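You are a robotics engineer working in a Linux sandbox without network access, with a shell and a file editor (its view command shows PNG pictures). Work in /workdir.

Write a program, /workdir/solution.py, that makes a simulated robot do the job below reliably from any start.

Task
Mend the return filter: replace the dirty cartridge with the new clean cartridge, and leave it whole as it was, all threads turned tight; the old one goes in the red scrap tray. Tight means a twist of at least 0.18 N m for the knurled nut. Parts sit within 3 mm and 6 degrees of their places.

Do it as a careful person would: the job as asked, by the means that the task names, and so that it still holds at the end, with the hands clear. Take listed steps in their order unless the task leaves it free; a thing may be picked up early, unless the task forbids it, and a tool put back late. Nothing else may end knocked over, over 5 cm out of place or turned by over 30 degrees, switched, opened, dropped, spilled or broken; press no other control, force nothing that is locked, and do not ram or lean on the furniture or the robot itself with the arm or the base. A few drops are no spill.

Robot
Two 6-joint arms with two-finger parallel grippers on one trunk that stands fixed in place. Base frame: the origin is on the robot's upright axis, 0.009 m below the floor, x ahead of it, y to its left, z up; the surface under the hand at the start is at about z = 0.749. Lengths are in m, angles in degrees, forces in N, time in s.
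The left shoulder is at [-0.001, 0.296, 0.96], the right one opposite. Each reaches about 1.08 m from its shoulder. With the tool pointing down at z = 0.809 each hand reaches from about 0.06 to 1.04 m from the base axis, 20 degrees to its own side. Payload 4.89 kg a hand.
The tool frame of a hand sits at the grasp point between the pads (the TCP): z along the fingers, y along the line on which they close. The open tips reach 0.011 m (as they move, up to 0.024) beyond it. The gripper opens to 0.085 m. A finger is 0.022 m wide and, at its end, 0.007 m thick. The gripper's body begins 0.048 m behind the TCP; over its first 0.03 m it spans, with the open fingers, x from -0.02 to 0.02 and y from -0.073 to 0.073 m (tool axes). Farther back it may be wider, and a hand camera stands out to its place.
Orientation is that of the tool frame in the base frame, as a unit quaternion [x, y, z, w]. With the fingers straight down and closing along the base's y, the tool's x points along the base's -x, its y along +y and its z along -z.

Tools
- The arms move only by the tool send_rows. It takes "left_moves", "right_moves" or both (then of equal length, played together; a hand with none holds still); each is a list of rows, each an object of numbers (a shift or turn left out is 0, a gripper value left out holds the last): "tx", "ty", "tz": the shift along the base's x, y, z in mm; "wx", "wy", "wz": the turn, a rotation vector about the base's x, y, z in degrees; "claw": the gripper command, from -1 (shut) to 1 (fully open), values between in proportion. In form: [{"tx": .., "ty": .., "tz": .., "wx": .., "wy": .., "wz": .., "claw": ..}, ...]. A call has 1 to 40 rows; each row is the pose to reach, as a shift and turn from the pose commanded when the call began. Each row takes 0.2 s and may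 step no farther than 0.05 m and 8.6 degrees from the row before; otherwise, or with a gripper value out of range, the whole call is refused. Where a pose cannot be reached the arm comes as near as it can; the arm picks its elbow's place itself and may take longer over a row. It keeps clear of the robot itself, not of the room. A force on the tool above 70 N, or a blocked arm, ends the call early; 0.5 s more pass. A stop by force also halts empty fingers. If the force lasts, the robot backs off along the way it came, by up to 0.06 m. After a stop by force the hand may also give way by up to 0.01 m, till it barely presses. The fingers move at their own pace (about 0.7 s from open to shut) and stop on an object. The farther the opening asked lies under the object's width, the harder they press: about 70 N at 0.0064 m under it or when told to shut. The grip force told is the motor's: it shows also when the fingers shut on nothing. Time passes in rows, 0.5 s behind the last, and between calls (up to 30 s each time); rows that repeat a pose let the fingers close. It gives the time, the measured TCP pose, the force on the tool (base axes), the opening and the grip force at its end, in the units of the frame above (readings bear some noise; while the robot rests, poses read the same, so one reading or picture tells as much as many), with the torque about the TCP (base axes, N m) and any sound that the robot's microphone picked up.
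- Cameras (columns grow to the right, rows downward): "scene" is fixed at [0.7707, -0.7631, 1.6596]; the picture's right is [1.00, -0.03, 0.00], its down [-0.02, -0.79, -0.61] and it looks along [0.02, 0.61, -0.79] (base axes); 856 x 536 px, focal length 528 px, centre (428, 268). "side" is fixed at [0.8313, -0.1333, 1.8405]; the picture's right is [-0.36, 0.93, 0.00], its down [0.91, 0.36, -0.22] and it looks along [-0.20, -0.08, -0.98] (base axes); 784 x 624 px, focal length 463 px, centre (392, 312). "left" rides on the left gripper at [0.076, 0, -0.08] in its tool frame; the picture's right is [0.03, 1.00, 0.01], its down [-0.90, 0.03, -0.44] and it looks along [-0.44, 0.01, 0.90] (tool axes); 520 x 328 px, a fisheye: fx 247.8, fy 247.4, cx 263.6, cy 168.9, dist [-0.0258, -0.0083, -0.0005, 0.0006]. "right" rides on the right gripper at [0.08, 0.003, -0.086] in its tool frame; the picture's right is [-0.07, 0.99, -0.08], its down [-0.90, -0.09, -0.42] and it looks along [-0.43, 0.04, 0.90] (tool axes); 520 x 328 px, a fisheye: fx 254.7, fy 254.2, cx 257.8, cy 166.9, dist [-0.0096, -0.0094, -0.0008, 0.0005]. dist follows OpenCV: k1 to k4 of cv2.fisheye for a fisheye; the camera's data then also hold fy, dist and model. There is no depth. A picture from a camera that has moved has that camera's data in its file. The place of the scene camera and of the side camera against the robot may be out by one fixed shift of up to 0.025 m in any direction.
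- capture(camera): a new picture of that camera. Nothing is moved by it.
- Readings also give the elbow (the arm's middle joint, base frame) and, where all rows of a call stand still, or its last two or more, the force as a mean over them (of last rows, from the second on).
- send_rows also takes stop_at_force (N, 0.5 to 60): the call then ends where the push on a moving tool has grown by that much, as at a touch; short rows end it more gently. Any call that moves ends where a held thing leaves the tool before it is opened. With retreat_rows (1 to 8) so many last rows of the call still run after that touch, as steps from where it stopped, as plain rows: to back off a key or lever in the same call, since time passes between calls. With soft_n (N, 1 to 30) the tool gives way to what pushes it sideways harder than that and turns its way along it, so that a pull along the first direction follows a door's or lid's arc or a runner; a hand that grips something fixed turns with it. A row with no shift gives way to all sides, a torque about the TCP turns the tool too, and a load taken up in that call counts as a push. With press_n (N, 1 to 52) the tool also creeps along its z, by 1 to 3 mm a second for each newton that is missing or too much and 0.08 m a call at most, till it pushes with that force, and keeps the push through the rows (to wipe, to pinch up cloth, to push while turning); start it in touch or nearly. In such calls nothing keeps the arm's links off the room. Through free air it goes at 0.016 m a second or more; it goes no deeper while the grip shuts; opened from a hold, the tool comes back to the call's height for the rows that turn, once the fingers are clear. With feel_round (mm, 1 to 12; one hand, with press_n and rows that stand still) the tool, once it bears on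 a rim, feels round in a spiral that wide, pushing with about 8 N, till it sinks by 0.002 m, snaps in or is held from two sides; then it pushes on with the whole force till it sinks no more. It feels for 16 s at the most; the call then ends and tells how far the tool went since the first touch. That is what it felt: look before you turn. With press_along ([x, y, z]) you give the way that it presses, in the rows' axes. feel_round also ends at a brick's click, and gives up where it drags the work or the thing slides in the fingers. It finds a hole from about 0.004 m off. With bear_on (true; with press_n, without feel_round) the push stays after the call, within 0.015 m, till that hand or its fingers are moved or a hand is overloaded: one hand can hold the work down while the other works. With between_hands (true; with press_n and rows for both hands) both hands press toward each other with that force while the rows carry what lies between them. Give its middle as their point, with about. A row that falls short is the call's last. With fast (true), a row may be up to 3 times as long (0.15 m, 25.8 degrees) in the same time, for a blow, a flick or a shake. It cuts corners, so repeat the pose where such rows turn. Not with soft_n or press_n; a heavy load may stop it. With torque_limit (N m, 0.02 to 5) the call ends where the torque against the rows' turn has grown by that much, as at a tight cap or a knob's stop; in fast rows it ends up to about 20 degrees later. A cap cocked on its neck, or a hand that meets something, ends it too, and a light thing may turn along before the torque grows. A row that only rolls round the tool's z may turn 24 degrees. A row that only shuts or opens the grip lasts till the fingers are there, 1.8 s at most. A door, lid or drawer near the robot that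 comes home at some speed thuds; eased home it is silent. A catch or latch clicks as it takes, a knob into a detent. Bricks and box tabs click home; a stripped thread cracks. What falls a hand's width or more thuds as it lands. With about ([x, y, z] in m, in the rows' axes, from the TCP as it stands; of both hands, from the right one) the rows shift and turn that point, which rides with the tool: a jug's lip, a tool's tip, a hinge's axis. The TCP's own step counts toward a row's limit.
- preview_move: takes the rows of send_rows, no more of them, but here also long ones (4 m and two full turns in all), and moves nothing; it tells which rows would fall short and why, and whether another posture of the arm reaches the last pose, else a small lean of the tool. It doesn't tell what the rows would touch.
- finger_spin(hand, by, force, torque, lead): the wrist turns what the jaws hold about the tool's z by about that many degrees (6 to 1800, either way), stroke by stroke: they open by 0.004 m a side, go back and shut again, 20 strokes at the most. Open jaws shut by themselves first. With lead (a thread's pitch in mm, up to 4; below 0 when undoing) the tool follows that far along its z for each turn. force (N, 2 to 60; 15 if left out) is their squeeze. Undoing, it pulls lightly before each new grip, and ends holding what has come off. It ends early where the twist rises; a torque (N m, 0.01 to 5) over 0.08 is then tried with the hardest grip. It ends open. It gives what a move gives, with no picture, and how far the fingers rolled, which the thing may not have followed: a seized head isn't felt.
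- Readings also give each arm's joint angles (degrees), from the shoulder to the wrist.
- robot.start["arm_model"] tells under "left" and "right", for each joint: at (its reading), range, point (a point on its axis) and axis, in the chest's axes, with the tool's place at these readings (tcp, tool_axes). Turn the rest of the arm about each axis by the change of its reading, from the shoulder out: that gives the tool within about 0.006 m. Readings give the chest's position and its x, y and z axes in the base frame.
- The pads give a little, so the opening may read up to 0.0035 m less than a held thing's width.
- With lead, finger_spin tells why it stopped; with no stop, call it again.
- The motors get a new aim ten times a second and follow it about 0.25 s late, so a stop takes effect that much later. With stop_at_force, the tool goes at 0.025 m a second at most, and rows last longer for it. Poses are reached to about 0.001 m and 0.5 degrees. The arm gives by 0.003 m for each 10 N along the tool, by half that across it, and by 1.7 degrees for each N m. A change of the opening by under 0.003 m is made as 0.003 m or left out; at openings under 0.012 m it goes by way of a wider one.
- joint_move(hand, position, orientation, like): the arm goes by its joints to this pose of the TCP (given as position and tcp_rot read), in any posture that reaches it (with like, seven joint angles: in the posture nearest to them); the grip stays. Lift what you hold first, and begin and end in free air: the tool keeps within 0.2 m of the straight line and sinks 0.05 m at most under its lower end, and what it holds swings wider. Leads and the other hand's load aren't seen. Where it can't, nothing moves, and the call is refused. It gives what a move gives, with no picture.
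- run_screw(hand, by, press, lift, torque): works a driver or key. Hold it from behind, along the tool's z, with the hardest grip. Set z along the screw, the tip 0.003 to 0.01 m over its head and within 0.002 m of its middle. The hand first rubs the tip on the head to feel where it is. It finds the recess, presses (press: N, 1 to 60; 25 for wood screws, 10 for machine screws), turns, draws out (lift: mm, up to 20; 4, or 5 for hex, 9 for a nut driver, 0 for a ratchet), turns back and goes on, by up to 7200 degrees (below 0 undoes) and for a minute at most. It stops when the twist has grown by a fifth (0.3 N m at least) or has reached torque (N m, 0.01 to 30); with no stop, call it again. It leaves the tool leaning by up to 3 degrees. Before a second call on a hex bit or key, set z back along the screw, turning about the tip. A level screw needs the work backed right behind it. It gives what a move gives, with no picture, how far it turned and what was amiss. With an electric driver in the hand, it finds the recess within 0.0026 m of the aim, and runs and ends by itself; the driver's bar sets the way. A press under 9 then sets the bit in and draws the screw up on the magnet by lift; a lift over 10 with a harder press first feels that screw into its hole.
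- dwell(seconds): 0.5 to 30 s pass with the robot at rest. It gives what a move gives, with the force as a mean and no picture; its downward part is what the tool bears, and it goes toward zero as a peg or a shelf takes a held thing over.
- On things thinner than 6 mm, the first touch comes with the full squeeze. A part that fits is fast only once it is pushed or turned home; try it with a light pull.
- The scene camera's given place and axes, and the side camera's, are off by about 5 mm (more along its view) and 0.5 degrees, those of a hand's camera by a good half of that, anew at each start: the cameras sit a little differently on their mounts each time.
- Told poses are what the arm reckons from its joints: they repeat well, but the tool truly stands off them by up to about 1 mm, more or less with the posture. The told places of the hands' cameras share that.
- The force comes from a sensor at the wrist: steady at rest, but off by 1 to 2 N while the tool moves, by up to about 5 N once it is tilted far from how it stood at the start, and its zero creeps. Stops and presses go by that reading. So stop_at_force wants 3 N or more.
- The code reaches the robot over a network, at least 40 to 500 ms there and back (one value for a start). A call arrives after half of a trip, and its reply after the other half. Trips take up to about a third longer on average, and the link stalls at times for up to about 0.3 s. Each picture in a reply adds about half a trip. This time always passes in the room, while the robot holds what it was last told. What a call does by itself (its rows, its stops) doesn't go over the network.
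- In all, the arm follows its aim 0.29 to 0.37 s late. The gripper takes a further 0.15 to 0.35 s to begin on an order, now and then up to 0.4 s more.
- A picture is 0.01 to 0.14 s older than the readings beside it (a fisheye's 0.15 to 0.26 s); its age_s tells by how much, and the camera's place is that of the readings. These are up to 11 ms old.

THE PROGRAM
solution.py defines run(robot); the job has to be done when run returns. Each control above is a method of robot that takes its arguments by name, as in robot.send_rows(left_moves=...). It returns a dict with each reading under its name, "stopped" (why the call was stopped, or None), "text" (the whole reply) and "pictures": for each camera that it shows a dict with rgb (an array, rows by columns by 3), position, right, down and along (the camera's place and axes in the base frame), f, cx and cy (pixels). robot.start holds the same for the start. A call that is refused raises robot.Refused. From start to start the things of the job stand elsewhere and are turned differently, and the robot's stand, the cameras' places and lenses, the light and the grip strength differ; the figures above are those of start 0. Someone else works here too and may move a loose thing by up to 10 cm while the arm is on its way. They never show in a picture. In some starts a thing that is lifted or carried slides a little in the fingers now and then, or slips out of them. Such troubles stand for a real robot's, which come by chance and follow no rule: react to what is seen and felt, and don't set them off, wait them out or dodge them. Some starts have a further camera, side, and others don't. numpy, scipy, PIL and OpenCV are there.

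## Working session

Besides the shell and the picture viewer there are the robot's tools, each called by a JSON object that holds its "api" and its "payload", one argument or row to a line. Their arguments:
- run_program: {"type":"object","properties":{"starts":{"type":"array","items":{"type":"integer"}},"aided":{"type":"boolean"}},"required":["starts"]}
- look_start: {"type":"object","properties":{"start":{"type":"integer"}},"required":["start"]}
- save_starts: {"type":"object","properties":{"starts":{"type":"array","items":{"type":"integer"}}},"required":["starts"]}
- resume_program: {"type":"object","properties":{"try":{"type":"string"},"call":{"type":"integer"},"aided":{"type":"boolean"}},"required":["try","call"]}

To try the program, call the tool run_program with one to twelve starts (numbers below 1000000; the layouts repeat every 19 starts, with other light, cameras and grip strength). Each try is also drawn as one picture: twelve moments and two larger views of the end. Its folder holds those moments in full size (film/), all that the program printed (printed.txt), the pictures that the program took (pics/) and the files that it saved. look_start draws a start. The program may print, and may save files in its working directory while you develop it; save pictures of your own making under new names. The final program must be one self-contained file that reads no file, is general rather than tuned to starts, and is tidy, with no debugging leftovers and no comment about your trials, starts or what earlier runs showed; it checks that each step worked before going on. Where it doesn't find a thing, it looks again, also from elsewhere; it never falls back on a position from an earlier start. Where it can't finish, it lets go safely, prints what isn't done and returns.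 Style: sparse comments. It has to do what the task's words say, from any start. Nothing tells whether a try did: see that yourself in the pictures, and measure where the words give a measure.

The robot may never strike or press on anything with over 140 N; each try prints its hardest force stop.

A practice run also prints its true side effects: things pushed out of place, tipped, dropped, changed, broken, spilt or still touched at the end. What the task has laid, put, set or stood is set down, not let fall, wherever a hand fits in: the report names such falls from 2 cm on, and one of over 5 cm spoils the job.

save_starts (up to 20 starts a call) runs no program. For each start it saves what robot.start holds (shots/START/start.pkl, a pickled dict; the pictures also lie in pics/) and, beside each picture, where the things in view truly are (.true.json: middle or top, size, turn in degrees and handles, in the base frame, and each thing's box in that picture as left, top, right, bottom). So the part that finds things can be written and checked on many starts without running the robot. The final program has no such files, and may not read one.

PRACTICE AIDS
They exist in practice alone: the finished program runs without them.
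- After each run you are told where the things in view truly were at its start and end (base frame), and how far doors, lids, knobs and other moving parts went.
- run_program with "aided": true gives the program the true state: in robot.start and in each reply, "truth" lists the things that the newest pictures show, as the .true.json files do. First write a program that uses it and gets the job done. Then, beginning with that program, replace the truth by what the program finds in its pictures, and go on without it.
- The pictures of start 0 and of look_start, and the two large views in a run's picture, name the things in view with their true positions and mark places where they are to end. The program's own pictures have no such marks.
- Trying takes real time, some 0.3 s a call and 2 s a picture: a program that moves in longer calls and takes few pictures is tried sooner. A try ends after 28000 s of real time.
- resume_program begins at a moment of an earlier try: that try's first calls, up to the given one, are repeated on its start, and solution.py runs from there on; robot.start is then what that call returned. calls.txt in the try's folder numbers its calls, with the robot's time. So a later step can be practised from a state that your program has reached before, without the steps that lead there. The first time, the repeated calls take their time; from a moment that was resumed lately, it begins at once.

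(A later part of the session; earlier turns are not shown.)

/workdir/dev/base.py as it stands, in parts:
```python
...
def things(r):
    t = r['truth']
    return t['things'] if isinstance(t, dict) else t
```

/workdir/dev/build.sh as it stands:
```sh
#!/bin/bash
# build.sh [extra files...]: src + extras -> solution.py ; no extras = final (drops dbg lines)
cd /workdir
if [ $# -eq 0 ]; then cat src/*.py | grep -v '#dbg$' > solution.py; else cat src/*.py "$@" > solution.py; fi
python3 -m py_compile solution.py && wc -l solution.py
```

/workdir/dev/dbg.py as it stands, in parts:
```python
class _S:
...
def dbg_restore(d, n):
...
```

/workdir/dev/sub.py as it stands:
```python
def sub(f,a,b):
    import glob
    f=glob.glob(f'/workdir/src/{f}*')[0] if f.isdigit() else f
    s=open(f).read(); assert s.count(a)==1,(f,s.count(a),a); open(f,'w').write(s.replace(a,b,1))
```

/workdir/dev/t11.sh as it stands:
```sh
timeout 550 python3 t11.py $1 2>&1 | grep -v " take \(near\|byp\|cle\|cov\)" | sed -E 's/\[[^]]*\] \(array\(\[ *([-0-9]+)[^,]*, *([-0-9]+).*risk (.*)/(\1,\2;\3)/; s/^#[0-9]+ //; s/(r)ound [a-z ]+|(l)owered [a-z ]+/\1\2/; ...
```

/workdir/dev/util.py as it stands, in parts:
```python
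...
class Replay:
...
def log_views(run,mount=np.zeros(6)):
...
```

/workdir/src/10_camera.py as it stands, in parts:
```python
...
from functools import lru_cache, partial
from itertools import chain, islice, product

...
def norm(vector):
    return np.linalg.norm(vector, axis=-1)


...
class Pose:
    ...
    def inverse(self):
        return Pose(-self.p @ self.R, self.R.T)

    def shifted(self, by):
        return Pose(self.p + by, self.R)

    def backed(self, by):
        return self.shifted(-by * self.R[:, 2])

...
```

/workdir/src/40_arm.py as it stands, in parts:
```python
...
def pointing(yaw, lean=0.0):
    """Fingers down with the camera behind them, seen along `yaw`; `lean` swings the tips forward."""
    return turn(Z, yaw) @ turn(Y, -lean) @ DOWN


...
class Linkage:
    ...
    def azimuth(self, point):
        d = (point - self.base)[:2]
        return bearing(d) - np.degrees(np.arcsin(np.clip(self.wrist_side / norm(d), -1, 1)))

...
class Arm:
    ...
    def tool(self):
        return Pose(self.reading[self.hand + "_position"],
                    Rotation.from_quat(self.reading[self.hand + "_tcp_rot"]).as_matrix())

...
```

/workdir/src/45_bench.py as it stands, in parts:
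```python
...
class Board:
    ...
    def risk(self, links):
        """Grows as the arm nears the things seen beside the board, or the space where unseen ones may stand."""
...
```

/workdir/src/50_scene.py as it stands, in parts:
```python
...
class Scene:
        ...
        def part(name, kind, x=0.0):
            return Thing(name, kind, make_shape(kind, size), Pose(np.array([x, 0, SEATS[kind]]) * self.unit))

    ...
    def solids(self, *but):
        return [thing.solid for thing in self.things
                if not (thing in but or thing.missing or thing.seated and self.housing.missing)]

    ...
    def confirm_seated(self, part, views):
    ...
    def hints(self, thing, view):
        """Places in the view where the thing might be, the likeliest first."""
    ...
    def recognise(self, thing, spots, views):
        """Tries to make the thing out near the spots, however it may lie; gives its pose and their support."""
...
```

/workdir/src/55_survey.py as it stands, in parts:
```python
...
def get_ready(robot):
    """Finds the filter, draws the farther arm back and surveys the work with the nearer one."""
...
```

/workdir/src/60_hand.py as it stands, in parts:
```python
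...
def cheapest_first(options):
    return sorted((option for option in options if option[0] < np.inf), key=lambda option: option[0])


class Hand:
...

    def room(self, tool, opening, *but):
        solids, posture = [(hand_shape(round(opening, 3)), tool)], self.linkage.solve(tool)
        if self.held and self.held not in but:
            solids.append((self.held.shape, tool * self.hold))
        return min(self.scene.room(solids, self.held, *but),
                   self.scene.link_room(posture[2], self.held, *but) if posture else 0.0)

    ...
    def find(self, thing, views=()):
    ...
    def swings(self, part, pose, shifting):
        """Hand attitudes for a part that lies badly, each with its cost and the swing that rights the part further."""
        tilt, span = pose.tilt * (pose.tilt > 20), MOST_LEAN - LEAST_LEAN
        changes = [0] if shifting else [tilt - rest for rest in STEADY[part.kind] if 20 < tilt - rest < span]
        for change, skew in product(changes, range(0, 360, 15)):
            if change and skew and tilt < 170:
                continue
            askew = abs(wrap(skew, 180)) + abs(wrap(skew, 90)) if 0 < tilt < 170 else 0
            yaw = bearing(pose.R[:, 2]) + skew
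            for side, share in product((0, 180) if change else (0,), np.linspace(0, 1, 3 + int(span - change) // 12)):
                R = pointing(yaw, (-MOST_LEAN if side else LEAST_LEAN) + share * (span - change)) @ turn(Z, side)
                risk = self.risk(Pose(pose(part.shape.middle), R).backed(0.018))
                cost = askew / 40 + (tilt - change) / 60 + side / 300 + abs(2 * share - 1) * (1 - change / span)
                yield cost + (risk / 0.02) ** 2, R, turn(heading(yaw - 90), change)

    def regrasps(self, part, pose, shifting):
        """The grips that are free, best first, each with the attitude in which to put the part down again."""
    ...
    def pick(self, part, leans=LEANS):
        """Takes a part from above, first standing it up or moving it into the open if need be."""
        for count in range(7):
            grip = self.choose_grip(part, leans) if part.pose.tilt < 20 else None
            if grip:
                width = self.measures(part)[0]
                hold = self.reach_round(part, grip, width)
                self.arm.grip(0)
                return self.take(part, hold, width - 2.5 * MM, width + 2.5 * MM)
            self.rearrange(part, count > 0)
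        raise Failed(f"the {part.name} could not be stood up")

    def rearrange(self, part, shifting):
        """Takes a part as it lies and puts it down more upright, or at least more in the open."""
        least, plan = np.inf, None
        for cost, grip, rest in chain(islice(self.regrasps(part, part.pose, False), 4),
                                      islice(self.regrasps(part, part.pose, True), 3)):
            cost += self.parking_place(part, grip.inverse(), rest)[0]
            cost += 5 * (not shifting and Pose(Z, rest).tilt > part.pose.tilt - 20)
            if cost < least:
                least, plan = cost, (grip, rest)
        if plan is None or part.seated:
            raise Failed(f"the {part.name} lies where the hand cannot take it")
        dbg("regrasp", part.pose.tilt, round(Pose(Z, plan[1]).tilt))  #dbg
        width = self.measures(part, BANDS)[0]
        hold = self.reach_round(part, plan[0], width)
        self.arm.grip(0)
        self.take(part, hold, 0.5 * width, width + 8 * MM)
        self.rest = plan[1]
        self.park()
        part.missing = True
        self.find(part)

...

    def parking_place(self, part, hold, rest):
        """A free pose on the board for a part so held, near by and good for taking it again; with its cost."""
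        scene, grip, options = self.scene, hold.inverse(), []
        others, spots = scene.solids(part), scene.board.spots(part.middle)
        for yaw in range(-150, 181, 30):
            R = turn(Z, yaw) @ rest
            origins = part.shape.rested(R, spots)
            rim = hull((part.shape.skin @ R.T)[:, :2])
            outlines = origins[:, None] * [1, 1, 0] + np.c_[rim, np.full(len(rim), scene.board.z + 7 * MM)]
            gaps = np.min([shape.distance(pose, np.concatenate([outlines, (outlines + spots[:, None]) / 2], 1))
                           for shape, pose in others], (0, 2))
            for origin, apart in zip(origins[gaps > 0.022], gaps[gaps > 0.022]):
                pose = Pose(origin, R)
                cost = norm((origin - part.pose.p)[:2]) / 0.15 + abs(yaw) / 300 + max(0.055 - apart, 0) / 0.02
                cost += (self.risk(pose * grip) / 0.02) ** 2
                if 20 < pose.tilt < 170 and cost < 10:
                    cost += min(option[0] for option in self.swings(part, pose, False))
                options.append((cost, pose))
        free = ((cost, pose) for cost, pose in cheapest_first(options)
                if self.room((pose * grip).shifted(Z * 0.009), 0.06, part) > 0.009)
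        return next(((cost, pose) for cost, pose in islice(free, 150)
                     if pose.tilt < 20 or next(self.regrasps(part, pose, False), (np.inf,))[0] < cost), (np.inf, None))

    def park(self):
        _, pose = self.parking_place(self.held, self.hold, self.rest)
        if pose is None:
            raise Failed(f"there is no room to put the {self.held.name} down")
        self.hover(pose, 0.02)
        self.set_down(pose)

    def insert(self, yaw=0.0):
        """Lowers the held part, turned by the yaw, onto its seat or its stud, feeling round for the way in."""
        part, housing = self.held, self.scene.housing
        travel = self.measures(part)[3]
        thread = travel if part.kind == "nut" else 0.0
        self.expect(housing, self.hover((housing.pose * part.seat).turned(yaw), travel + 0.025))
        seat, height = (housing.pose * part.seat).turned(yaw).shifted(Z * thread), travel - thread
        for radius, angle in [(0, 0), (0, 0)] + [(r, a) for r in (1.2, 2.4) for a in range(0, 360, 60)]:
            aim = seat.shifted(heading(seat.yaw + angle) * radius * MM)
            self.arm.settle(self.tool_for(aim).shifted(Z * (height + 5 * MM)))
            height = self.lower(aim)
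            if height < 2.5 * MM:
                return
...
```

```bash
cd /workdir && cat > /tmp/e.py <<'EOF'
import sys; sys.path.insert(0,'/workdir/dev')
from sub import sub
sub('60','self.rearrange(part, count > 0)','self.rearrange(part, 1.5 + 3 * count)')
sub('60','''    def rearrange(self, part, shifting):
        """Takes a part as it lies and puts it down more upright, or at least more in the open."""
        least, plan = np.inf, None
        for cost, grip, rest in chain(islice(self.regrasps(part, part.pose, False), 4),
                                      islice(self.regrasps(part, part.pose, True), 3)):
            cost += self.parking_place(part, grip.inverse(), rest)[0]
            cost += 5 * (not shifting and Pose(Z, rest).tilt > part.pose.tilt - 20)
            if cost < least:
                least, plan = cost, (grip, rest)
''','''    def rearrange(self, part, shift_cost):
        """Takes a part as it lies and puts it down more upright, or else shifts it into the open."""
        least, plan = np.inf, None
        for shifting in (False, True):
            for cost, grip, rest in islice(self.regrasps(part, part.pose, shifting), 4):
                cost += shifting * shift_cost
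                cost += self.parking_place(part, grip.inverse(), rest, least - cost)[0]
                if cost < least - 0.01:
                    least, plan = cost, (grip, rest)
''')
sub('60','''    def parking_place(self, part, hold, rest):
        """A free pose on the board for a part so held, near by and good for taking it again; with its cost."""
        scene, grip, options = self.scene, hold.inverse(), []
        others, spots = scene.solids(part), scene.board.spots(part.middle)
''','''    def free_poses(self, part, rest):
        """Poses on the board, apart from the other things, each with a cost that favours near and roomy ones."""
        scene = self.scene
        others, spots = scene.solids(part), scene.board.spots(part.middle)
''')
sub('60','''                pose = Pose(origin, R)
                cost = norm((origin - part.pose.p)[:2]) / 0.15 + abs(yaw) / 300 + max(0.055 - apart, 0) / 0.02
                cost += (self.risk(pose * grip) / 0.02) ** 2
                if 20 < pose.tilt < 170 and cost < 10:
                    cost += min(option[0] for option in self.swings(part, pose, False))
                options.append((cost, pose))
        free = ((cost, pose) for cost, pose in cheapest_first(options)
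                if self.room((pose * grip).shifted(Z * 0.009), 0.06, part) > 0.009)
        return next(((cost, pose) for cost, pose in islice(free, 150)
                     if pose.tilt < 20 or next(self.regrasps(part, pose, False), (np.inf,))[0] < cost), (np.inf, None))
''','''                cost = norm((origin - part.pose.p)[:2]) / 0.15 + abs(yaw) / 300 + max(0.055 - apart, 0) / 0.02
                yield cost, Pose(origin, R)

    def parking_costs(self, part, grip, pose):
        """Ever closer lower bounds on the cost of putting the part down so and taking it again."""
        cost = self.worry(pose * grip)
        yield cost
        if 20 < pose.tilt < 170:
            yield cost + min(option[0] for option in self.swings(part, pose, False))
        else:
            yield cost + self.worry(Pose(pose(part.shape.middle), pointing(self.linkage.azimuth(pose.p))).backed(0.02))
        if self.room((pose * grip).shifted(Z * 0.009), 0.06, part) < 0.009:
            yield np.inf
        if pose.tilt > 20:
            yield cost + next(self.regrasps(part, pose, False), [np.inf])[0]

    def parking_place(self, part, hold, rest, least=np.inf):
        """The cheapest pose in which to put down a part so held, with its cost."""
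        best = None
        for cost, pose in cheapest_first(self.free_poses(part, rest)):
            if cost >= least:
                break
            for more in self.parking_costs(part, hold.inverse(), pose):
                if cost + more >= least:
                    break
            else:
                least, best = cost + more, pose
        return least, best
''')
sub('60','''    def room(self, tool, opening, *but):''','''    def worry(self, tool):
        return (self.risk(tool) / 0.02) ** 2

    def room(self, tool, opening, *but):''')
sub('60','''                risk = self.risk(Pose(pose(part.shape.middle), R).backed(0.018))
''','''                worry = self.worry(Pose(pose(part.shape.middle), R).backed(0.018))
''')
sub('60','yield cost + (risk / 0.02) ** 2, R,','yield cost + worry, R,')
sub('10','from itertools import chain, islice, product','from itertools import islice, product')
EOF
python3 /tmp/e.py; grep -n "chain" src/*.py; cd dev; time bash t11.sh 0
```

```text
start2 near nut 180 [-0.042 -0.086  0.   ] 139 | 180 90 r(45,-39;0.022) l(-22,19;0) | 90 0 r(42,-36;0.022) l(-25,21;0) r(-0,-0;0.016) time 3.4 
start2 near nut 90 [0.175 0.219 0.   ] -84 | 90 90 r(13,-19;0.021) l(-23,-2;0) | 90 0 r(-22,-51;0.02) l(-33,-3;0.007) r(0,-0;0.002) time 3.8 
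start2 bypass valve 101 [0.142 0.09  0.   ] 128 | 101 54 r(-21,-17;0.016) l(15,12;0.004) | 54 0 r(-18,-15;0.005) l(23,18;0.008) r(-0,-0;0) time 4.3 
start2 bypass valve 54 [ 0.176 -0.099  0.   ] -113 | 54 0 r(37,-16;0.022) l(-12,5;0.005) r(-0,-0;0) time 2.1 
start2 bypass valve 180 [-0.137  0.155  0.   ] -141 | 180 101 r(-23,-10;0.005) l(48,21;0.019) | 101 54 r(-25,-11;0.006) l(17,7;0.006) | 54 0 r(-29,-12;0.011) l(19,8;0.007) r(-0,-0;0) time 5.9 
start2 clean cartridge 90 [0.195 0.09  0.   ] -27 | 90 90 r(-6,-12;0.017) l(-12,6;0.013) | 90 0 r(58,-29;0.022) l(-24,-1;0.011) r(-0,0;0.007) time 3.9 
start2 cover 95 [ 0.019 -0.09   0.   ] 18 | 95 95 r(-4,12;0.018) l(-2,-13;0.008) | 95 0 r(-7,-37;0.018) l(55,-11;0.022) r(-0,-0;0.003) time 5.1 
start11 near nut 180 [0.003 0.249 0.   ] 132 | 180 90 r(48,43;0.003) l(-24,-5;0.019) | 90 0 r(24,5;0.005) l(-48,-43;0.022) r(-0,-0;0) time 7.7 
start11 near nut 90 [0.06  0.009 0.   ] 170 FAILED the near nut lies where the hand cannot take it time 0.4 
start11 bypass valve 101 [0.206 0.227 0.   ] 85 | 101 101 r(23,-2;0) l(21,10;0) | 101 54 r(-16,-7;0) l(23,-16;0) | 54 0 r(-4,3;0) l(-27,-39;0.003) r(0,-0;0) time 6.1 
start11 bypass valve 54 [-0.059  0.118  0.   ] -130 | 54 54 r(13,-2;0.002) l(13,-2;0) | 54 0 r(24,-20;0.001) l(-20,-7;0) r(-0,-0;0) time 2.5 
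start11 bypass valve 180 [0.183 0.175 0.   ] -60 | 180 101 r(-11,-45;0) l(-22,-22;0) | 101 54 r(12,13;0) l(-20,-20;0) | 54 0 r(11,11;0) l(-26,-26;0.008) r(-0,-0;0) time 6.2 
start11 clean cartridge 90 [ 0.201 -0.08   0.   ] -4 | 90 90 r(0,3;0.02) l(-2,-1;0.011) | 90 0 r(-50,-24;0) l(-2,-33;0.002) r(-0,-0;0.005) time 2.3 
start11 cover 95 [-0.031  0.135  0.   ] 119 | 95 0 r(-29,-16;0.008) l(31,52;0.003) r(-0,-0;0) time 2.3 
start4 near nut 180 [0.227 0.028 0.   ] -18 | 180 180 r(-7,-11;0) l(13,-0;0) | 180 90 r(23,-46;0) l(-37,2;0.018) | 90 0 r(56,-3;0.022) l(-33,1;0.015) r(-0,-0;0) time 42.6 
start4 near nut 90 [0.102 0.225 0.   ] -52 | 90 0 r(26,20;0) l(52,-21;0.012) r(-0,-0;0.017) time 2.1 
start4 bypass valve 101 [0.232 0.075 0.   ] 69 | 101 54 r(-0,0;0.001) l(28,-36;0) | 54 0 r(6,-8;0.009) l(64,9;0) r(-0,-0;0.015) time 4.6 
start4 bypass valve 54 [0.098 0.248 0.   ] 63 | 54 54 r(39,-20;0.021) l(39,-20;0) | 54 0 r(9,-4;0.015) l(64,3;0) r(0,0;0.014) time 6.0 
start4 bypass valve 180 [0.034 0.165 0.   ] -108 | 180 101 r(18,-6;0) l(-44,-39;0.022) | 101 54 r(27,24;0) l(-3,-9;0.02) | 54 0 r(12,38;0.001) l(12,-4;0.002) r(-0,-0;0.017) time 12.4 
start4 clean cartridge 90 [0.062 0.175 0.   ] 89 | 90 90 r(13,-0;0.013) l(-11,6;0.006) | 90 0 r(44,-26;0.001) l(32,-19;0) r(-0,0;0) time 5.3 
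start4 cover 95 [0.144 0.149 0.   ] 59 | 95 95 r(11,-6;0) l(-11,-6;0.021) | 95 0 r(49,27;0) l(32,-19;0) r(0,-0;0.011) time 7.7 
real	2m17.343s
user	2m16.379s
sys	0m1.106s
```

```bash
cd /workdir && python3 - <<'EOF'
import sys; sys.path.insert(0,'/workdir/dev')
from sub import sub
sub('60','self.rearrange(part, 1.5 + 3 * count)','self.rearrange(part, 3 + 3 * count)')
EOF
cat dev/t8.py | head -40; ls runs/013_start33 runs/013_start2; ls /tmp/board_*; cat src/35_find.py
```

```text
from util import *
import time
from util import _S
def case(d,name,state,first,ns):
    st,scene=dbg_restore(d,state); _,V=log_views(d,st['mount']); V={v.n:v for v in V}
    t=[t for t in scene.things if t.name==name][0]; t.missing=True; _S.truth=V[ns[-1]].truth; _S.n=first
    h=scene.hints(t,V[first]); print(d,np.array(h)[:3].tolist()); t0=time.time()
    if h: print(scene.recognise(t,h[:1],[V[n] for n in ns]),round(time.time()-t0,1))
for d in ('1','3','4','5','11'):
    d='runs/013_start'+d; n=max(int(f.split('state')[1][:-4]) for f in glob.glob(d+'/state*')); print(d,n,[(v.n,v.where.split('/')[-3]) for v in log_views(d)[1] if v.n>n][:9])
case('runs/013_start4','bypass valve',133,136,(138,140,142))
case('runs/013_start5','bypass valve',142,145,(147,149,151))
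case('runs/013_start3','bypass valve',106,109,(111,113,115))
case('runs/013_start1','far nut',70,73,(73,))
case('runs/013_start11','far nut',217,217,(217,))
runs/013_start2:
board.pkl
calls.txt
dbg.txt
film
film.png
log.pkl
pics
printed.txt
solution.py
state100.pkl
state114.pkl
state129.pkl
state143.pkl
state157.pkl
state176.pkl
state37.pkl
state54.pkl
state71.pkl
state86.pkl

runs/013_start33:
calls.txt
dbg.txt
film
film.png
log.pkl
pics
printed.txt
solution.py
/tmp/board_013_start1.pkl
/tmp/board_013_start11.pkl
/tmp/board_013_start2.pkl
/tmp/board_013_start3.pkl
/tmp/board_013_start4.pkl
/tmp/board_013_start5.pkl
/tmp/board_013_start6.pkl


def board_mask(view, z):
    """The grid of a level plane, its colours, and which of its cells lie within the green board."""
    grid = plane_grid(np.array([0.85, 0.0, z]), 0.9, 4 * MM)
    pixels = view.project(grid)
    rgb = view.sample(view.smooth, pixels) * view.inside(pixels)[..., None]
    green = cv2.morphologyEx(is_green(rgb).astype(np.uint8), cv2.MORPH_OPEN, np.ones((3, 3)))
    best, most = np.zeros(green.shape, bool), 0
    for blob, _ in blobs(green, 1500)[:4]:
        whole = filled(blob)
        merit = min((is_orange(rgb) & whole).sum(), 500) * (blob.sum() / whole.sum()) ** 2
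        if merit > most:
            best, most = whole, merit
    return grid, rgb, best


def spot_housing(view, z):
    """Roughly where an orange thing stands on a dark plate on the board, or None."""
    grid, rgb, board = board_mask(view, z + 0.06)
    if not board.any():
        return None
    dark = (rgb.max(2) < 0.75 * np.median(rgb[board][:, 1])) & rgb.any(2) & ~is_green(rgb) & ~is_orange(rgb)
    best, most = None, 40
    for blob, _ in blobs(is_orange(rgb), 150):
        centre = grid[blob].mean(0)
        plate = (dark & board & (norm(grid - centre) < 0.11)).sum()
        if board[blob].mean() > 0.5 and plate / blob.sum() > 0.12 and plate > most:
            best, most = at_height(centre, z), plate
    return best


def bolt_response(view, centre, half):
    grid = plane_grid(centre, half, MM)
    pixels = view.project(grid)
    light = cv2.GaussianBlur(np.sqrt(view.sample(view.rgb.min(2), pixels) + 8), (0, 0), 1.2)
    collar = cv2.circle(np.zeros((17, 17), np.uint8), (8, 8), 8, 1)
    return np.clip(light - cv2.dilate(light, collar), 0, 3) * view.inside(pixels)


def match_bolts(view, guess, size, spread):
    """The housing's pose, up to half a turn, at which its bolt pattern meets the most bright spots."""
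    half = round(spread + 0.1, 3)
    response = bolt_response(view, guess + Z * BOLT_TOP * MM * size, half)
    response = cv2.GaussianBlur(cv2.dilate(response, np.ones((7, 7))), (0, 0), 2)
    middle, span = len(response) // 2, int(spread / MM)
    best, most = None, 0
    for factor in (0.94, 1.0, 1.06):
        for yaw in range(-90, 90, 2):
            corners = np.round(Pose([0, 0, 0], turn(Z, yaw))(BOLTS * size * factor) / MM).astype(int) + middle
            total = sum(response[y - span:y + span + 1, x - span:x + span + 1] for x, y, _ in corners)
            if total.max() > most:
                y, x = np.unravel_index(total.argmax(), total.shape)
                best, most = Pose(guess + np.array([x - span, y - span, 0]) * MM, turn(Z, yaw)), total.max()
    return best


def bolt_pixels(view, bolts, others, slack):
    """The index and exact pixel of each bolt head that shows whole within `slack` of where it is expected."""
    found = []
    for index, bolt in enumerate(bolts):
        if not view.sees(bolt + np.c_[ring(6.5 * MM, 8), np.zeros(8)], others).all():
            continue
        step = 0.25 * MM
        grid = plane_grid(bolt, slack + 8 * MM, step)
        pixels = view.project(grid)
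        light = view.sample(view.rgb.mean(2), pixels)
        response = cv2.resize(bolt_response(view, bolt, slack + 8 * MM), light.shape) * (norm(grid - bolt) < slack)
        if response.max() < 1:
            continue
        distance = norm(grid - grid[response > 0.8 * response.max()].mean(0))
        high, low = np.median(light[distance < 2.5 * MM]), np.median(light[np.abs(distance - 8 * MM) < MM])
        weight = np.clip((light - low) / max(high - low, 1) * 2.5 - 0.75, 0, 1) * (distance < 7.5 * MM)
        if 35 < weight.sum() * (step / MM) ** 2 < 110:
            found.append((index, (pixels * weight[..., None]).sum((0, 1)) / weight.sum()))
    return found


def calibrate(views, housing):
    """Solves for the housing's pose and size and the camera's mount from the bolt heads in the views."""
    def unpack(x):
        return Pose(at_height(x * MM, housing.p[2]), turn(Z, x[2])), x[3] / 100, x[4:] * MM

    def misfit(x, seen):
        pose, size, mount = unpack(x)
        errors = [x[4:7] / 10, x[7:] / 18]
        for view, found in zip(views, seen):
            view.remount(mount)
            errors += [view.project(pose(BOLTS[index] * size)) - pixel for index, pixel in found]
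        return np.concatenate(errors)

    x = np.r_[housing.p[:2] / MM, housing.yaw, 98, np.zeros(6)]
    for slack in (12 * MM, 5 * MM):
        pose, size, _ = unpack(x)
        body = [(make_shape("housing", size), pose), (make_shape("cover", size), pose.shifted(Z * FLANGE_TOP * MM))]
        body += [(make_shape("nut", size), Pose(pose(np.array([side * STUD_X, 0, 69]) * MM * size)))
                 for side in (-1, 1)]
        seen = [bolt_pixels(view, pose(BOLTS * size), body, slack) for view in views]
        x = least_squares(misfit, x, args=(seen,), loss="cauchy" if slack < 0.01 else "soft_l1", f_scale=0.5).x
    errors = misfit(x, seen)[6:].reshape(-1, 2)
    return (*unpack(x), int((norm(errors) < 1).sum()))
```

```bash
cd /workdir && grep -n "rearrange(part" src/60_hand.py && head -12 runs/013_start33/dbg.txt && cat > dev/t15.py <<'EOF'
from util import *
from util import _S
# replay survey on start 33, then the tray views
d='runs/013_start33'
r=Replay(d); _S.quiet=False
try:
    arm,scene,views=get_ready(r)
    print('calls used',r.n)
    _,V=log_views(d,arm.mount); V={v.n:v for v in V}; print(list(V))
    h=scene.hints(scene.tray,views[0]); print(h)
    print(scene.recognise(scene.tray,h[:1],[V[n] for n in (27,29,31)]))
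    print([t for t in r.truth if 'tray' in t['name']])
except Diverged as e: print('div',e)
EOF
cd dev && python3 t15.py
```

```text
242:            self.rearrange(part, 3 + 3 * count)
#25 calibrated [0.7182 -0.2351 0.7530] -47.25 0.9597 [-0.32 0.58 1.5 -2.8 -5.3 4.2] 33
#31 tray 969.6 -478.2 124.7 146.5 42.92 0.544
#41 tray 969.8 -478.1 125.1 147.6 42.78 0.5686
#49 tray 1030 -75.94 43.41 59.14 83.16 0.7238
#57 tray 1122 -205.5 39.96 86.95 59.04 0.6657
#66 tray 1034 -79.8 41.98 60.32 83.48 0.6827
#25 calibrated [0.7182 -0.2351 0.7530] -47.25 0.9597 [-0.32 0.58 1.5 -2.8 -5.3 4.2] 33
calls used 25
[4, 6, 8, 10, 12, 14, 19, 21, 23, 25, 27, 29, 31, 33, 35, 37, 39, 41, 43, 45, 47, 49, 51, 53, 55, 57, 59, 62, 64, 66]
[array([ 0.9349, -0.4595,  0.768 ]), array([ 0.9355, -0.4594,  0.768 ])]
#25 tray 969.5 -478.1 127.6 148.8 42.81 0.9646
(<util.Pose object at 0x7f3484380590>, 1.0)
[{'name': 'red scrap tray', 'top': [0.971, -0.479, 0.757], 'size': [0.135, 0.114], 'yaw': -47.0}]
```

```bash
cd /workdir && cat > dev/t16.py <<'EOF'
from util import *
from util import _S
for d in ('runs/013_start2','runs/013_start6','runs/013_start11'):
    ns=sorted(int(f.split('state')[1][:-4]) for f in glob.glob(d+'/state*'))
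    st,_=dbg_restore(d,ns[0]); _,V=log_views(d,st['mount'])
    print('=====',d)
    for v in V:
        if v.n<ns[0]: continue
        n=max(k for k in ns if k<=v.n); st,scene=dbg_restore(d,n)
        if norm((v.tool.p-scene.housing.pose.p)[:2])>0.1 or v.tool.p[2]>scene.board.z+0.2 or 'hover' in v.where: continue
        part=scene[st['step'][1]]
        seat=scene.housing.pose*part.seat
        if norm((v.tool.p-seat.p)[:2])>0.04: continue
        _S.n=v.n; _S.truth=v.truth
        print(st['step'],v.where.split('/')[-4:-1], end=' ')
        import io; _S.out=io.StringIO(); ok=scene.confirm_seated(part,[v]); print(ok,_S.out.getvalue().replace('\n',' ')[:190])
    print('--- negatives')
    for v in V:
        if v.n<ns[0]: continue
        n=max(k for k in ns if k<=v.n); st,scene=dbg_restore(d,n)
        if norm((v.tool.p-scene.housing.pose.p)[:2])>0.1 or v.tool.p[2]>scene.board.z+0.2 or 'hover' in v.where: continue
        for part in scene.things[3:]:
            if not part.seated and part.name!=st['step'][1] and not (part.kind=='cartridge' and st['step'][0]!='scrap'):
                st,sc=dbg_restore(d,n); p=sc[part.name]; _S.n=v.n
                _S.out=io.StringIO(); ok=sc.confirm_seated(p,[v]); t=_S.out.getvalue().replace('\n',' ')
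                print(ok,t[t.find('plaus'):t.find('|')].replace('plausible1','')[:20],t[t.find('tilt')+7:t.find('|')],end='; ')
    print()
EOF
cd dev && timeout 500 python3 t16.py | cut -c1-2500
```

```text
===== runs/013_start2
('unscrew', 'near nut') ['unscrew', 'reach_round', 'regard'] True #39 rise 0.7918 #39 plausible1 near nut [0.6983 -0.1271 0.8263] yaw -42.6 tilt 0 0.7625 [0.86 0] | err [-0.7  0.9  1.3] true yaw -43.0 tilt 0 
('unscrew', 'far nut') ['unscrew', 'reach_round', 'regard'] True #57 rise -0.7515 #57 plausible1 far nut [0.7938 -0.2153 0.8248] yaw -42.5 tilt 0 0.7544 [0.83 0.021] | err [ 0.8 -0.3 -2.2] true yaw -129.0 tilt 0 
('lay_aside', 'cover') ['pick', 'reach_round', 'regard'] True #74 rise -0.8293 #74 plausible1 cover [0.7458 -0.1706 0.8404] yaw -43.0 tilt 0 0.7582 [0.97 0] | err [-0.2  0.4 -0.6] true yaw -43.0 tilt 0 
('lay_aside', 'bypass valve') ['pick', 'reach_round', 'regard'] True #88 rise 0.1969 #88 plausible1 bypass valve [0.7456 -0.1705 0.8380] yaw -44.4 tilt 0 0.6497 [0.65 0] | err [-0.4  0.5  1. ] true yaw -43.0 tilt 0 
('scrap', 'dirty cartridge') ['pick', 'reach_round', 'regard'] True #102 rise -0.2432 #102 plausible1 dirty cartridge [0.7456 -0.1707 0.8006] yaw -42.7 tilt 0 0.781 [0.27 0] | err [-0.4  0.3  0.6] true yaw -43.0 tilt 0 
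('fit', 'bypass valve') ['attempt', 'fit', 'regard'] False #129 rise 2.551 #129 plausible1 bypass valve [0.7458 -0.1707 0.8403] yaw -18.0 tilt 0 0.109 [0 0] | err [ -10.2 -204.7   78.3] true yaw -44.0 tilt 0 
('fit', 'cover') ['attempt', 'fit', 'regard'] False #143 rise -6.078 #143 plausible1 cover [0.7458 -0.1709 0.8351] yaw -42.8 tilt 0 0.5394 [0.58 0.0028] | err [-145.2  -53.9   54.1] true yaw -43.0 tilt 0 
('screw_on', 'far nut') ['attempt', 'screw_on', 'regard'] True #194 rise -0.5524 #194 plausible1 far nut [0.7919 -0.2147 0.8250] yaw -42.9 tilt 0 0.7884 [0.8 0.026] | err [-0.1  0.3 -0. ] true yaw 159.0 tilt 0 
--- negatives
False  near nut [0.6991 -0 0 [0 0] ; False  near nut [0.6974 -0 0.4997 [0.0088 0] ; False  far nut [0.7930 -0. 0.1402 [0 0.51] ; False  near nut [0.6974 -0 0.5236 [0.002 0] ; False  far nut [0.7929 -0. 0.1306 [0.014 0.51] ; False  cover [0.7457 -0.17 0.5337 [0.6 0.0023] ; False  near nut [0.6980 -0 0.4477 [0 0] ; False  far nut [0.7927 -0. 0.1159 [0 0] ; False  cover [0.7457 -0.17 0.4791 [0.56 0] ; False  bypass valve [0.745 0.1113 [0 0] ; False  near nut [0.6975 -0 0.458 [0.0088 0] ; False  far nut [0.7933 -0. 0.1282 [0.072 0] ; False  cover [0.7458 -0.17 0.4581 [0.55 0.026] ; False  near nut [0.6975 -0 0.4934 [0.0045 0] ; False  far nut [0.7935 -0. 0.08886 [0.037 0.57] ; False  far nut [0.7927 -0. 0.139 [0.0045 0.51] ; 
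===== runs/013_start6
('unscrew', 'near nut') ['unscrew', 'reach_round', 'regard'] True #43 rise 2.591 #43 plausible1 near nut [0.6855 -0.1367 0.8285] yaw -38.5 tilt 0 0.813 [0.82 0.0015] | err [-0.5  0.3  1.5] true yaw -164.0 tilt 0 
('unscrew', 'far nut') ['unscrew', 'reach_round', 'regard'] True #62 rise -0.937 #62 plausible1 far nut [0.7893 -0.2198 0.8250] yaw -38.4 tilt 0 0.806 [0.76 0.051] | err [ 0.3 -0.8 -1. ] true yaw -107.0 tilt 0 
('lay_aside', 'cover') ['pick', 'reach_round', 'regard'] True #80 rise -0.8971 #80 plausible1 cover [0.7375 -0.1782 0.8411] yaw -39.3 tilt 0 0.754 [0.98 0] | err [ 0.5 -0.2  0.1] true yaw -38.0 tilt 0 
('lay_aside', 'bypass valve') ['pick', 'reach_round', 'regard'] True #96 rise 1.19 #96 plausible1 bypass valve [0.7369 -0.1784 0.8397] yaw -36.0 tilt 0 0.6754 [0.53 0] | err [-0.1 -0.4  1.7] true yaw -38.0 tilt 0 
('scrap', 'dirty cartridge') ['pick', 'reach_round', 'regard'] True #110 rise -0.6716 #110 plausible1 dirty cartridge [0.7372 -0.1777 0.8000] yaw -38.5 tilt 0 0.7867 [0.25 0] | err [ 0.2  0.3 -0. ] true yaw -38.0 tilt 0 
('fit', 'bypass valve') ['attempt', 'fit', 'regard'] False #136 rise -0.3204 #136 plausible1 bypass valve [0.7372 -0.1780 0.8382] yaw -42.4 tilt 0 0.1089 [0.0018 0] | err [  -8.8 -175.    78.2] true yaw -37.0 tilt 0 
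('fit', 'cover') ['attempt', 'fit', 'regard'] False #154 rise -6.247 #154 plausible1 cover [0.7373 -0.1782 0.8357] yaw -38.6 tilt 0 0.5864 [0.62 0.0024] | err [-175.7  -25.2   56.7] true yaw -39.0 tilt 0 
('screw_on', 'far nut') ['attempt', 'screw_on', 'regard'] True #206 rise -1.967 #206 plausible1 far nut [0.7894 -0.2192 0.8240] yaw -38.2 tilt 0 0.8102 [0.75 0.049] | err [ 1.4 -1.2 -1. ] true yaw -150.0 tilt 0 
--- negatives
False  near nut [0.6860 -0 0 [0 0] ; False  near nut [0.6852 -0 0.5419 [0 0] ; False  far nut [0.7885 -0. 0.2183 [0 0.25] ; False  near nut [0.6849 -0 0.5892 [0.0023 0] ; False  far nut [0.7887 -0. 0.1438 [0 0.073] ; False  cover [0.7374 -0.17 0.5796 [0.64 0.0025] ; False  near nut [0.6858 -0 0.4397 [0.00084 0] ; False  far nut [0.7893 -0. 0.306 [0 0] ; False  cover [0.7374 -0.17 0.4911 [0.55 0] ; False  bypass valve [0.737 0.1524 [0 0] ; False  near nut [0.6851 -0 0.5132 [0.0028 0] ; False  far nut [0.7891 -0. 0.1517 [0 0] ; False  cover [0.7372 -0.17 0.4851 [0.54 0.026] ; False  near nut [0.6850 -0 0.5343 [0.0014 0] ; False  far nut [0.7889 -0. 0.1475 [0 0.14] ; False  far nut [0.7879 -0. 0.1599 [0 0.46] ; 
===== runs/013_start11
('unscrew', 'near nut') ['unscrew', 'reach_round', 'regard'] True #49 rise 1.179 #49 plausible1 near nut [0.6524 -0.2128 0.8278] yaw 3.1 tilt 0 0.8192 [0.84 0] | err [ 0.4  0.2 -0.2] true yaw -138.0 tilt 0 
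('unscrew', 'far nut') ['unscrew', 'reach_round', 'regard'] True #65 rise -2.148 #65 plausible1 far nut [0.7831 -0.2055 0.8245] yaw 2.9 tilt 0 0.8166 [0.77 0.05] | err [ 1.1  0.5 -1.5] true yaw 3.0 tilt 0 
('lay_aside', 'cover') ['pick', 'reach_round', 'regard'] True #81 rise 0.2263 #81 plausible1 cover [0.7170 -0.2093 0.8427] yaw 2.8 tilt 0 0.7521 [0.97 0] | err [-0.  -0.3  0.7] true yaw 3.0 tilt 0 
('lay_aside', 'bypass valve') ['pick', 'reach_round', 'regard'] True #95 rise 0.5924 #95 plausible1 bypass valve [0.7173 -0.2101 0.8396] yaw 4.4 tilt 0 0.6276 [0.65 0] | err [ 0.3 -0.1  0.6] true yaw 3.0 tilt 0 
('scrap', 'dirty cartridge') ['pick', 'reach_round', 'regard'] True #110 rise 2.039 #110 plausible1 dirty cartridge [0.7174 -0.2095 0.8037] yaw 2.8 tilt 0 0.7952 [0.25 0] | err [ 0.4 -0.5  2.7] true yaw 3.0 tilt 0 
('fit', 'bypass valve') ['attempt', 'fit', 'regard'] False #137 rise -1.536 #137 plausible1 bypass valve [0.7172 -0.2094 0.8375] yaw 8.4 tilt 0 0.1096 [0 0]  
('fit', 'cover') ['attempt', 'fit', 'regard'] False #158 rise -6.049 #158 plausible1 cover [0.7171 -0.2093 0.8365] yaw 2.7 tilt 0 0.5476 [0.61 0.0085] | err [  64.1 -160.3   55.5] true yaw 3.0 tilt 0 
('screw_on', 'far nut') ['attempt', 'screw_on', 'regard'] False #217 rise 2.7 #217 plausible1 far nut [0.7835 -0.2071 0.8293] yaw 2.9 tilt 0 0.2517 [0.046 0.18] | err [-30.5 -31.1  72.3] true yaw 90.0 tilt 180 
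('screw_on', 'far nut') ['attempt', 'find', 'look_at'] False #221 rise -0.03882 #221 plausible1 far nut [0.7833 -0.2063 0.8266] yaw 2.9 tilt 0 0.1762 [0.051 0.16] | err [-30.7 -30.3  69.6] true yaw 90.0 tilt 180 
('screw_on', 'far nut') ['attempt', 'find', 'look_at'] False #223 rise -9.32 #223 plausible1 far nut [0.7838 -0.2075 0.8173] yaw 2.9 tilt 0 0.2795 [0.0032 0] | err [-30.2 -31.5  60.3] true yaw 90.0 tilt 180 
('screw_on', 'far nut') ['attempt', 'find', 'look_at'] False #225 rise -12.96 #225 plausible1 far nut [0.7831 -0.2061 0.8137] yaw 2.9 tilt 0 0.3442 [0.005 0] | err [-30.9 -30.1  56.7] true yaw 90.0 tilt 180 
--- negatives
False  near nut [0.6525 -0 0 [0 0] ; False  near nut [0.6509 -0 0.5506 [0 0] ; False  far nut [0.7824 -0. 0.1465 [0 0.5] ; False  near nut [0.6511 -0 0.4757 [0.0053 0] ; False  far nut [0.7825 -0. 0.1157 [0 0.57] ; False  cover [0.7173 -0.20 0.5395 [0.62 0.0031] ; False  near nut [0.6521 -0 0.1854 [0 0.33] ; False  far nut [0.7826 -0. 0 [0 0] ; False  cover [0.7175 -0.20 0.4393 [0.56 0] ; False  bypass valve [0.717 0.08628 [0.0025 0] ; False  near nut [0.6510 -0 0.431 [0.01 0] ; False  far nut [0.7824 -0. 0.1043 [0.079 0.011] ; False  cover [0.7170 -0.20 0.4571 [0.55 0.027] ; False  near nut [0.6501 -0 0.5514 [0.016 0] ; False  far nut [0.7827 -0. 0.109 [0.0074 0.61] ; False  far nut [0.7826 -0. 0.1583 [0 0.5] ; 
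```

```bash
cd /workdir
cp -r src bak/src_014 && dev/build.sh dev/dbg.py dev/hook.py
```

```text
1706 solution.py
```

{"api": "run_program", "payload": {
  "starts": [1,4,5,11],
  "aided": true
}}

```text
start 1: the program ran to its end; ended at 1272 s after 244 calls; force stops 0; side effects: none; picture: runs/014_start1/film.png
truly, at the start (base frame, m): clean cartridge middle [0.933, -0.319, 0.784], turned -40.0 degrees; filter cover middle [0.748, -0.228, 0.842], turned -40.0 degrees; knurled nut middle [0.699, -0.187, 0.827], turned -40.0 degrees; knurled nut middle [0.797, -0.269, 0.828], turned 136.0 degrees; red scrap tray top [1.028, -0.439, 0.755], turned -40.0 degrees; water jug middle [0.678, -0.483, 0.797], turned 142.0 degrees
truly, at the end (base frame, m): clean cartridge middle [0.747, -0.228, 0.802], turned -2.0 degrees; filter cover middle [0.748, -0.228, 0.842], turned -41.0 degrees; knurled nut middle [0.699, -0.187, 0.827], turned -162.0 degrees; knurled nut middle [0.796, -0.27, 0.827], turned -166.0 degrees; dirty cartridge middle [1.002, -0.417, 0.788], turned 106.0 degrees; red scrap tray top [1.028, -0.439, 0.755], turned -40.0 degrees; filter bowl middle [0.748, -0.228, 0.789], turned -41.0 degrees; return filter board middle [0.928, -0.263, 0.746], turned -40.0 degrees; water jug middle [0.678, -0.483, 0.797], turned 142.0 degrees; red scrap tray middle [1.028, -0.439, 0.766], turned -40.0 degrees; leaflet middle [1.105, -0.039, 0.875], turned -41.0 degrees
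Trying again: the near nut slipped out of the fingers.
Trying again: the cover slipped out of the fingers.
cpu 11.640790677

start 4: the program ran to its end; ended at 1102 s after 255 calls; force stops 0; side effects: none; picture: runs/014_start4/film.png
truly, at the start (base frame, m): clean cartridge middle [0.898, 0.125, 0.776], turned 4.0 degrees; filter cover middle [0.702, 0.062, 0.835], turned 4.0 degrees; knurled nut middle [0.637, 0.058, 0.819], turned 4.0 degrees; knurled nut middle [0.766, 0.066, 0.821], turned -142.0 degrees; red scrap tray top [1.05, 0.105, 0.746], turned 4.0 degrees; soap dispenser middle [0.536, 0.421, 0.817], turned -180.0 degrees
truly, at the end (base frame, m): clean cartridge middle [0.7, 0.064, 0.794], turned -8.0 degrees; filter cover middle [0.701, 0.064, 0.835], turned 3.0 degrees; knurled nut middle [0.636, 0.06, 0.819], turned -166.0 degrees; knurled nut middle [0.765, 0.067, 0.819], turned -122.0 degrees; dirty cartridge middle [1.046, 0.106, 0.781], turned 1.0 degrees; red scrap tray top [1.049, 0.105, 0.746], turned 4.0 degrees; filter bowl middle [0.7, 0.064, 0.781], turned 3.0 degrees; return filter board middle [0.855, 0.163, 0.738], turned 4.0 degrees; water jug middle [0.949, -0.157, 0.789], turned 99.0 degrees; red scrap tray middle [1.049, 0.105, 0.757], turned 4.0 degrees; leaflet middle [0.861, 0.446, 0.867], turned 4.0 degrees
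Trying again: the scrap tray is not where it should be.
cpu 10.738778876

start 5: the program ran to its end; ended at 1060 s after 266 calls; force stops 0; side effects: none; picture: runs/014_start5/film.png
truly, at the start (base frame, m): clean cartridge middle [0.943, -0.232, 0.773], turned -42.0 degrees; filter cover middle [0.762, -0.134, 0.83], turned -42.0 degrees; knurled nut middle [0.715, -0.091, 0.815], turned -43.0 degrees; knurled nut middle [0.809, -0.177, 0.815], turned 50.0 degrees; red scrap tray top [1.034, -0.356, 0.743], turned -42.0 degrees
truly, at the end (base frame, m): clean cartridge middle [0.762, -0.134, 0.79], turned 20.0 degrees; filter cover middle [0.762, -0.135, 0.83], turned -43.0 degrees; knurled nut middle [0.714, -0.091, 0.815], turned 130.0 degrees; knurled nut middle [0.808, -0.177, 0.815], turned -169.0 degrees; dirty cartridge middle [1.011, -0.335, 0.776], turned 120.0 degrees; red scrap tray top [1.034, -0.356, 0.742], turned -42.0 degrees; filter bowl middle [0.761, -0.134, 0.777], turned -43.0 degrees; return filter board middle [0.941, -0.176, 0.735], turned -42.0 degrees; water jug middle [0.716, -0.448, 0.786], turned -110.0 degrees; red scrap tray middle [1.034, -0.356, 0.753], turned -42.0 degrees; leaflet middle [1.088, 0.078, 0.863], turned -43.0 degrees
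Trying again: the cover slipped out of the fingers.
Trying again: the near nut slipped out of the fingers.
cpu 11.387793327

start 11: the program ran to its end; ended at 1202 s after 269 calls; force stops 0; side effects: none; picture: runs/014_start11/film.png
truly, at the start (base frame, m): clean cartridge middle [0.914, -0.148, 0.783], turned 3.0 degrees; filter cover middle [0.717, -0.209, 0.842], turned 3.0 degrees; knurled nut middle [0.652, -0.213, 0.828], turned -138.0 degrees; knurled nut middle [0.782, -0.206, 0.826], turned 3.0 degrees; red scrap tray top [1.066, -0.17, 0.753], turned 3.0 degrees; leaflet middle [0.775, 0.166, 0.874], turned 5.0 degrees; filter bowl middle [0.717, -0.209, 0.788], turned 3.0 degrees; motor oil bottle middle [0.973, -0.41, 0.854], turned -160.0 degrees
truly, at the end (base frame, m): clean cartridge middle [0.717, -0.208, 0.801], turned 2.0 degrees; filter cover middle [0.718, -0.208, 0.842], turned 3.0 degrees; knurled nut middle [0.652, -0.212, 0.826], turned -173.0 degrees; knurled nut middle [0.782, -0.205, 0.826], turned 150.0 degrees; dirty cartridge middle [1.028, -0.169, 0.788], turned 118.0 degrees; red scrap tray top [1.066, -0.17, 0.753], turned 3.0 degrees; filter bowl middle [0.717, -0.208, 0.788], turned 3.0 degrees; return filter board middle [0.872, -0.11, 0.745], turned 3.0 degrees; motor oil bottle middle [0.973, -0.41, 0.854], turned -160.0 degrees; red scrap tray middle [1.066, -0.17, 0.765], turned 3.0 degrees; leaflet middle [0.775, 0.166, 0.874], turned 5.0 degrees
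Trying again: the scrap tray is not where it should be.
Trying again: the scrap tray is not where it should be.
cpu 12.510927274
```

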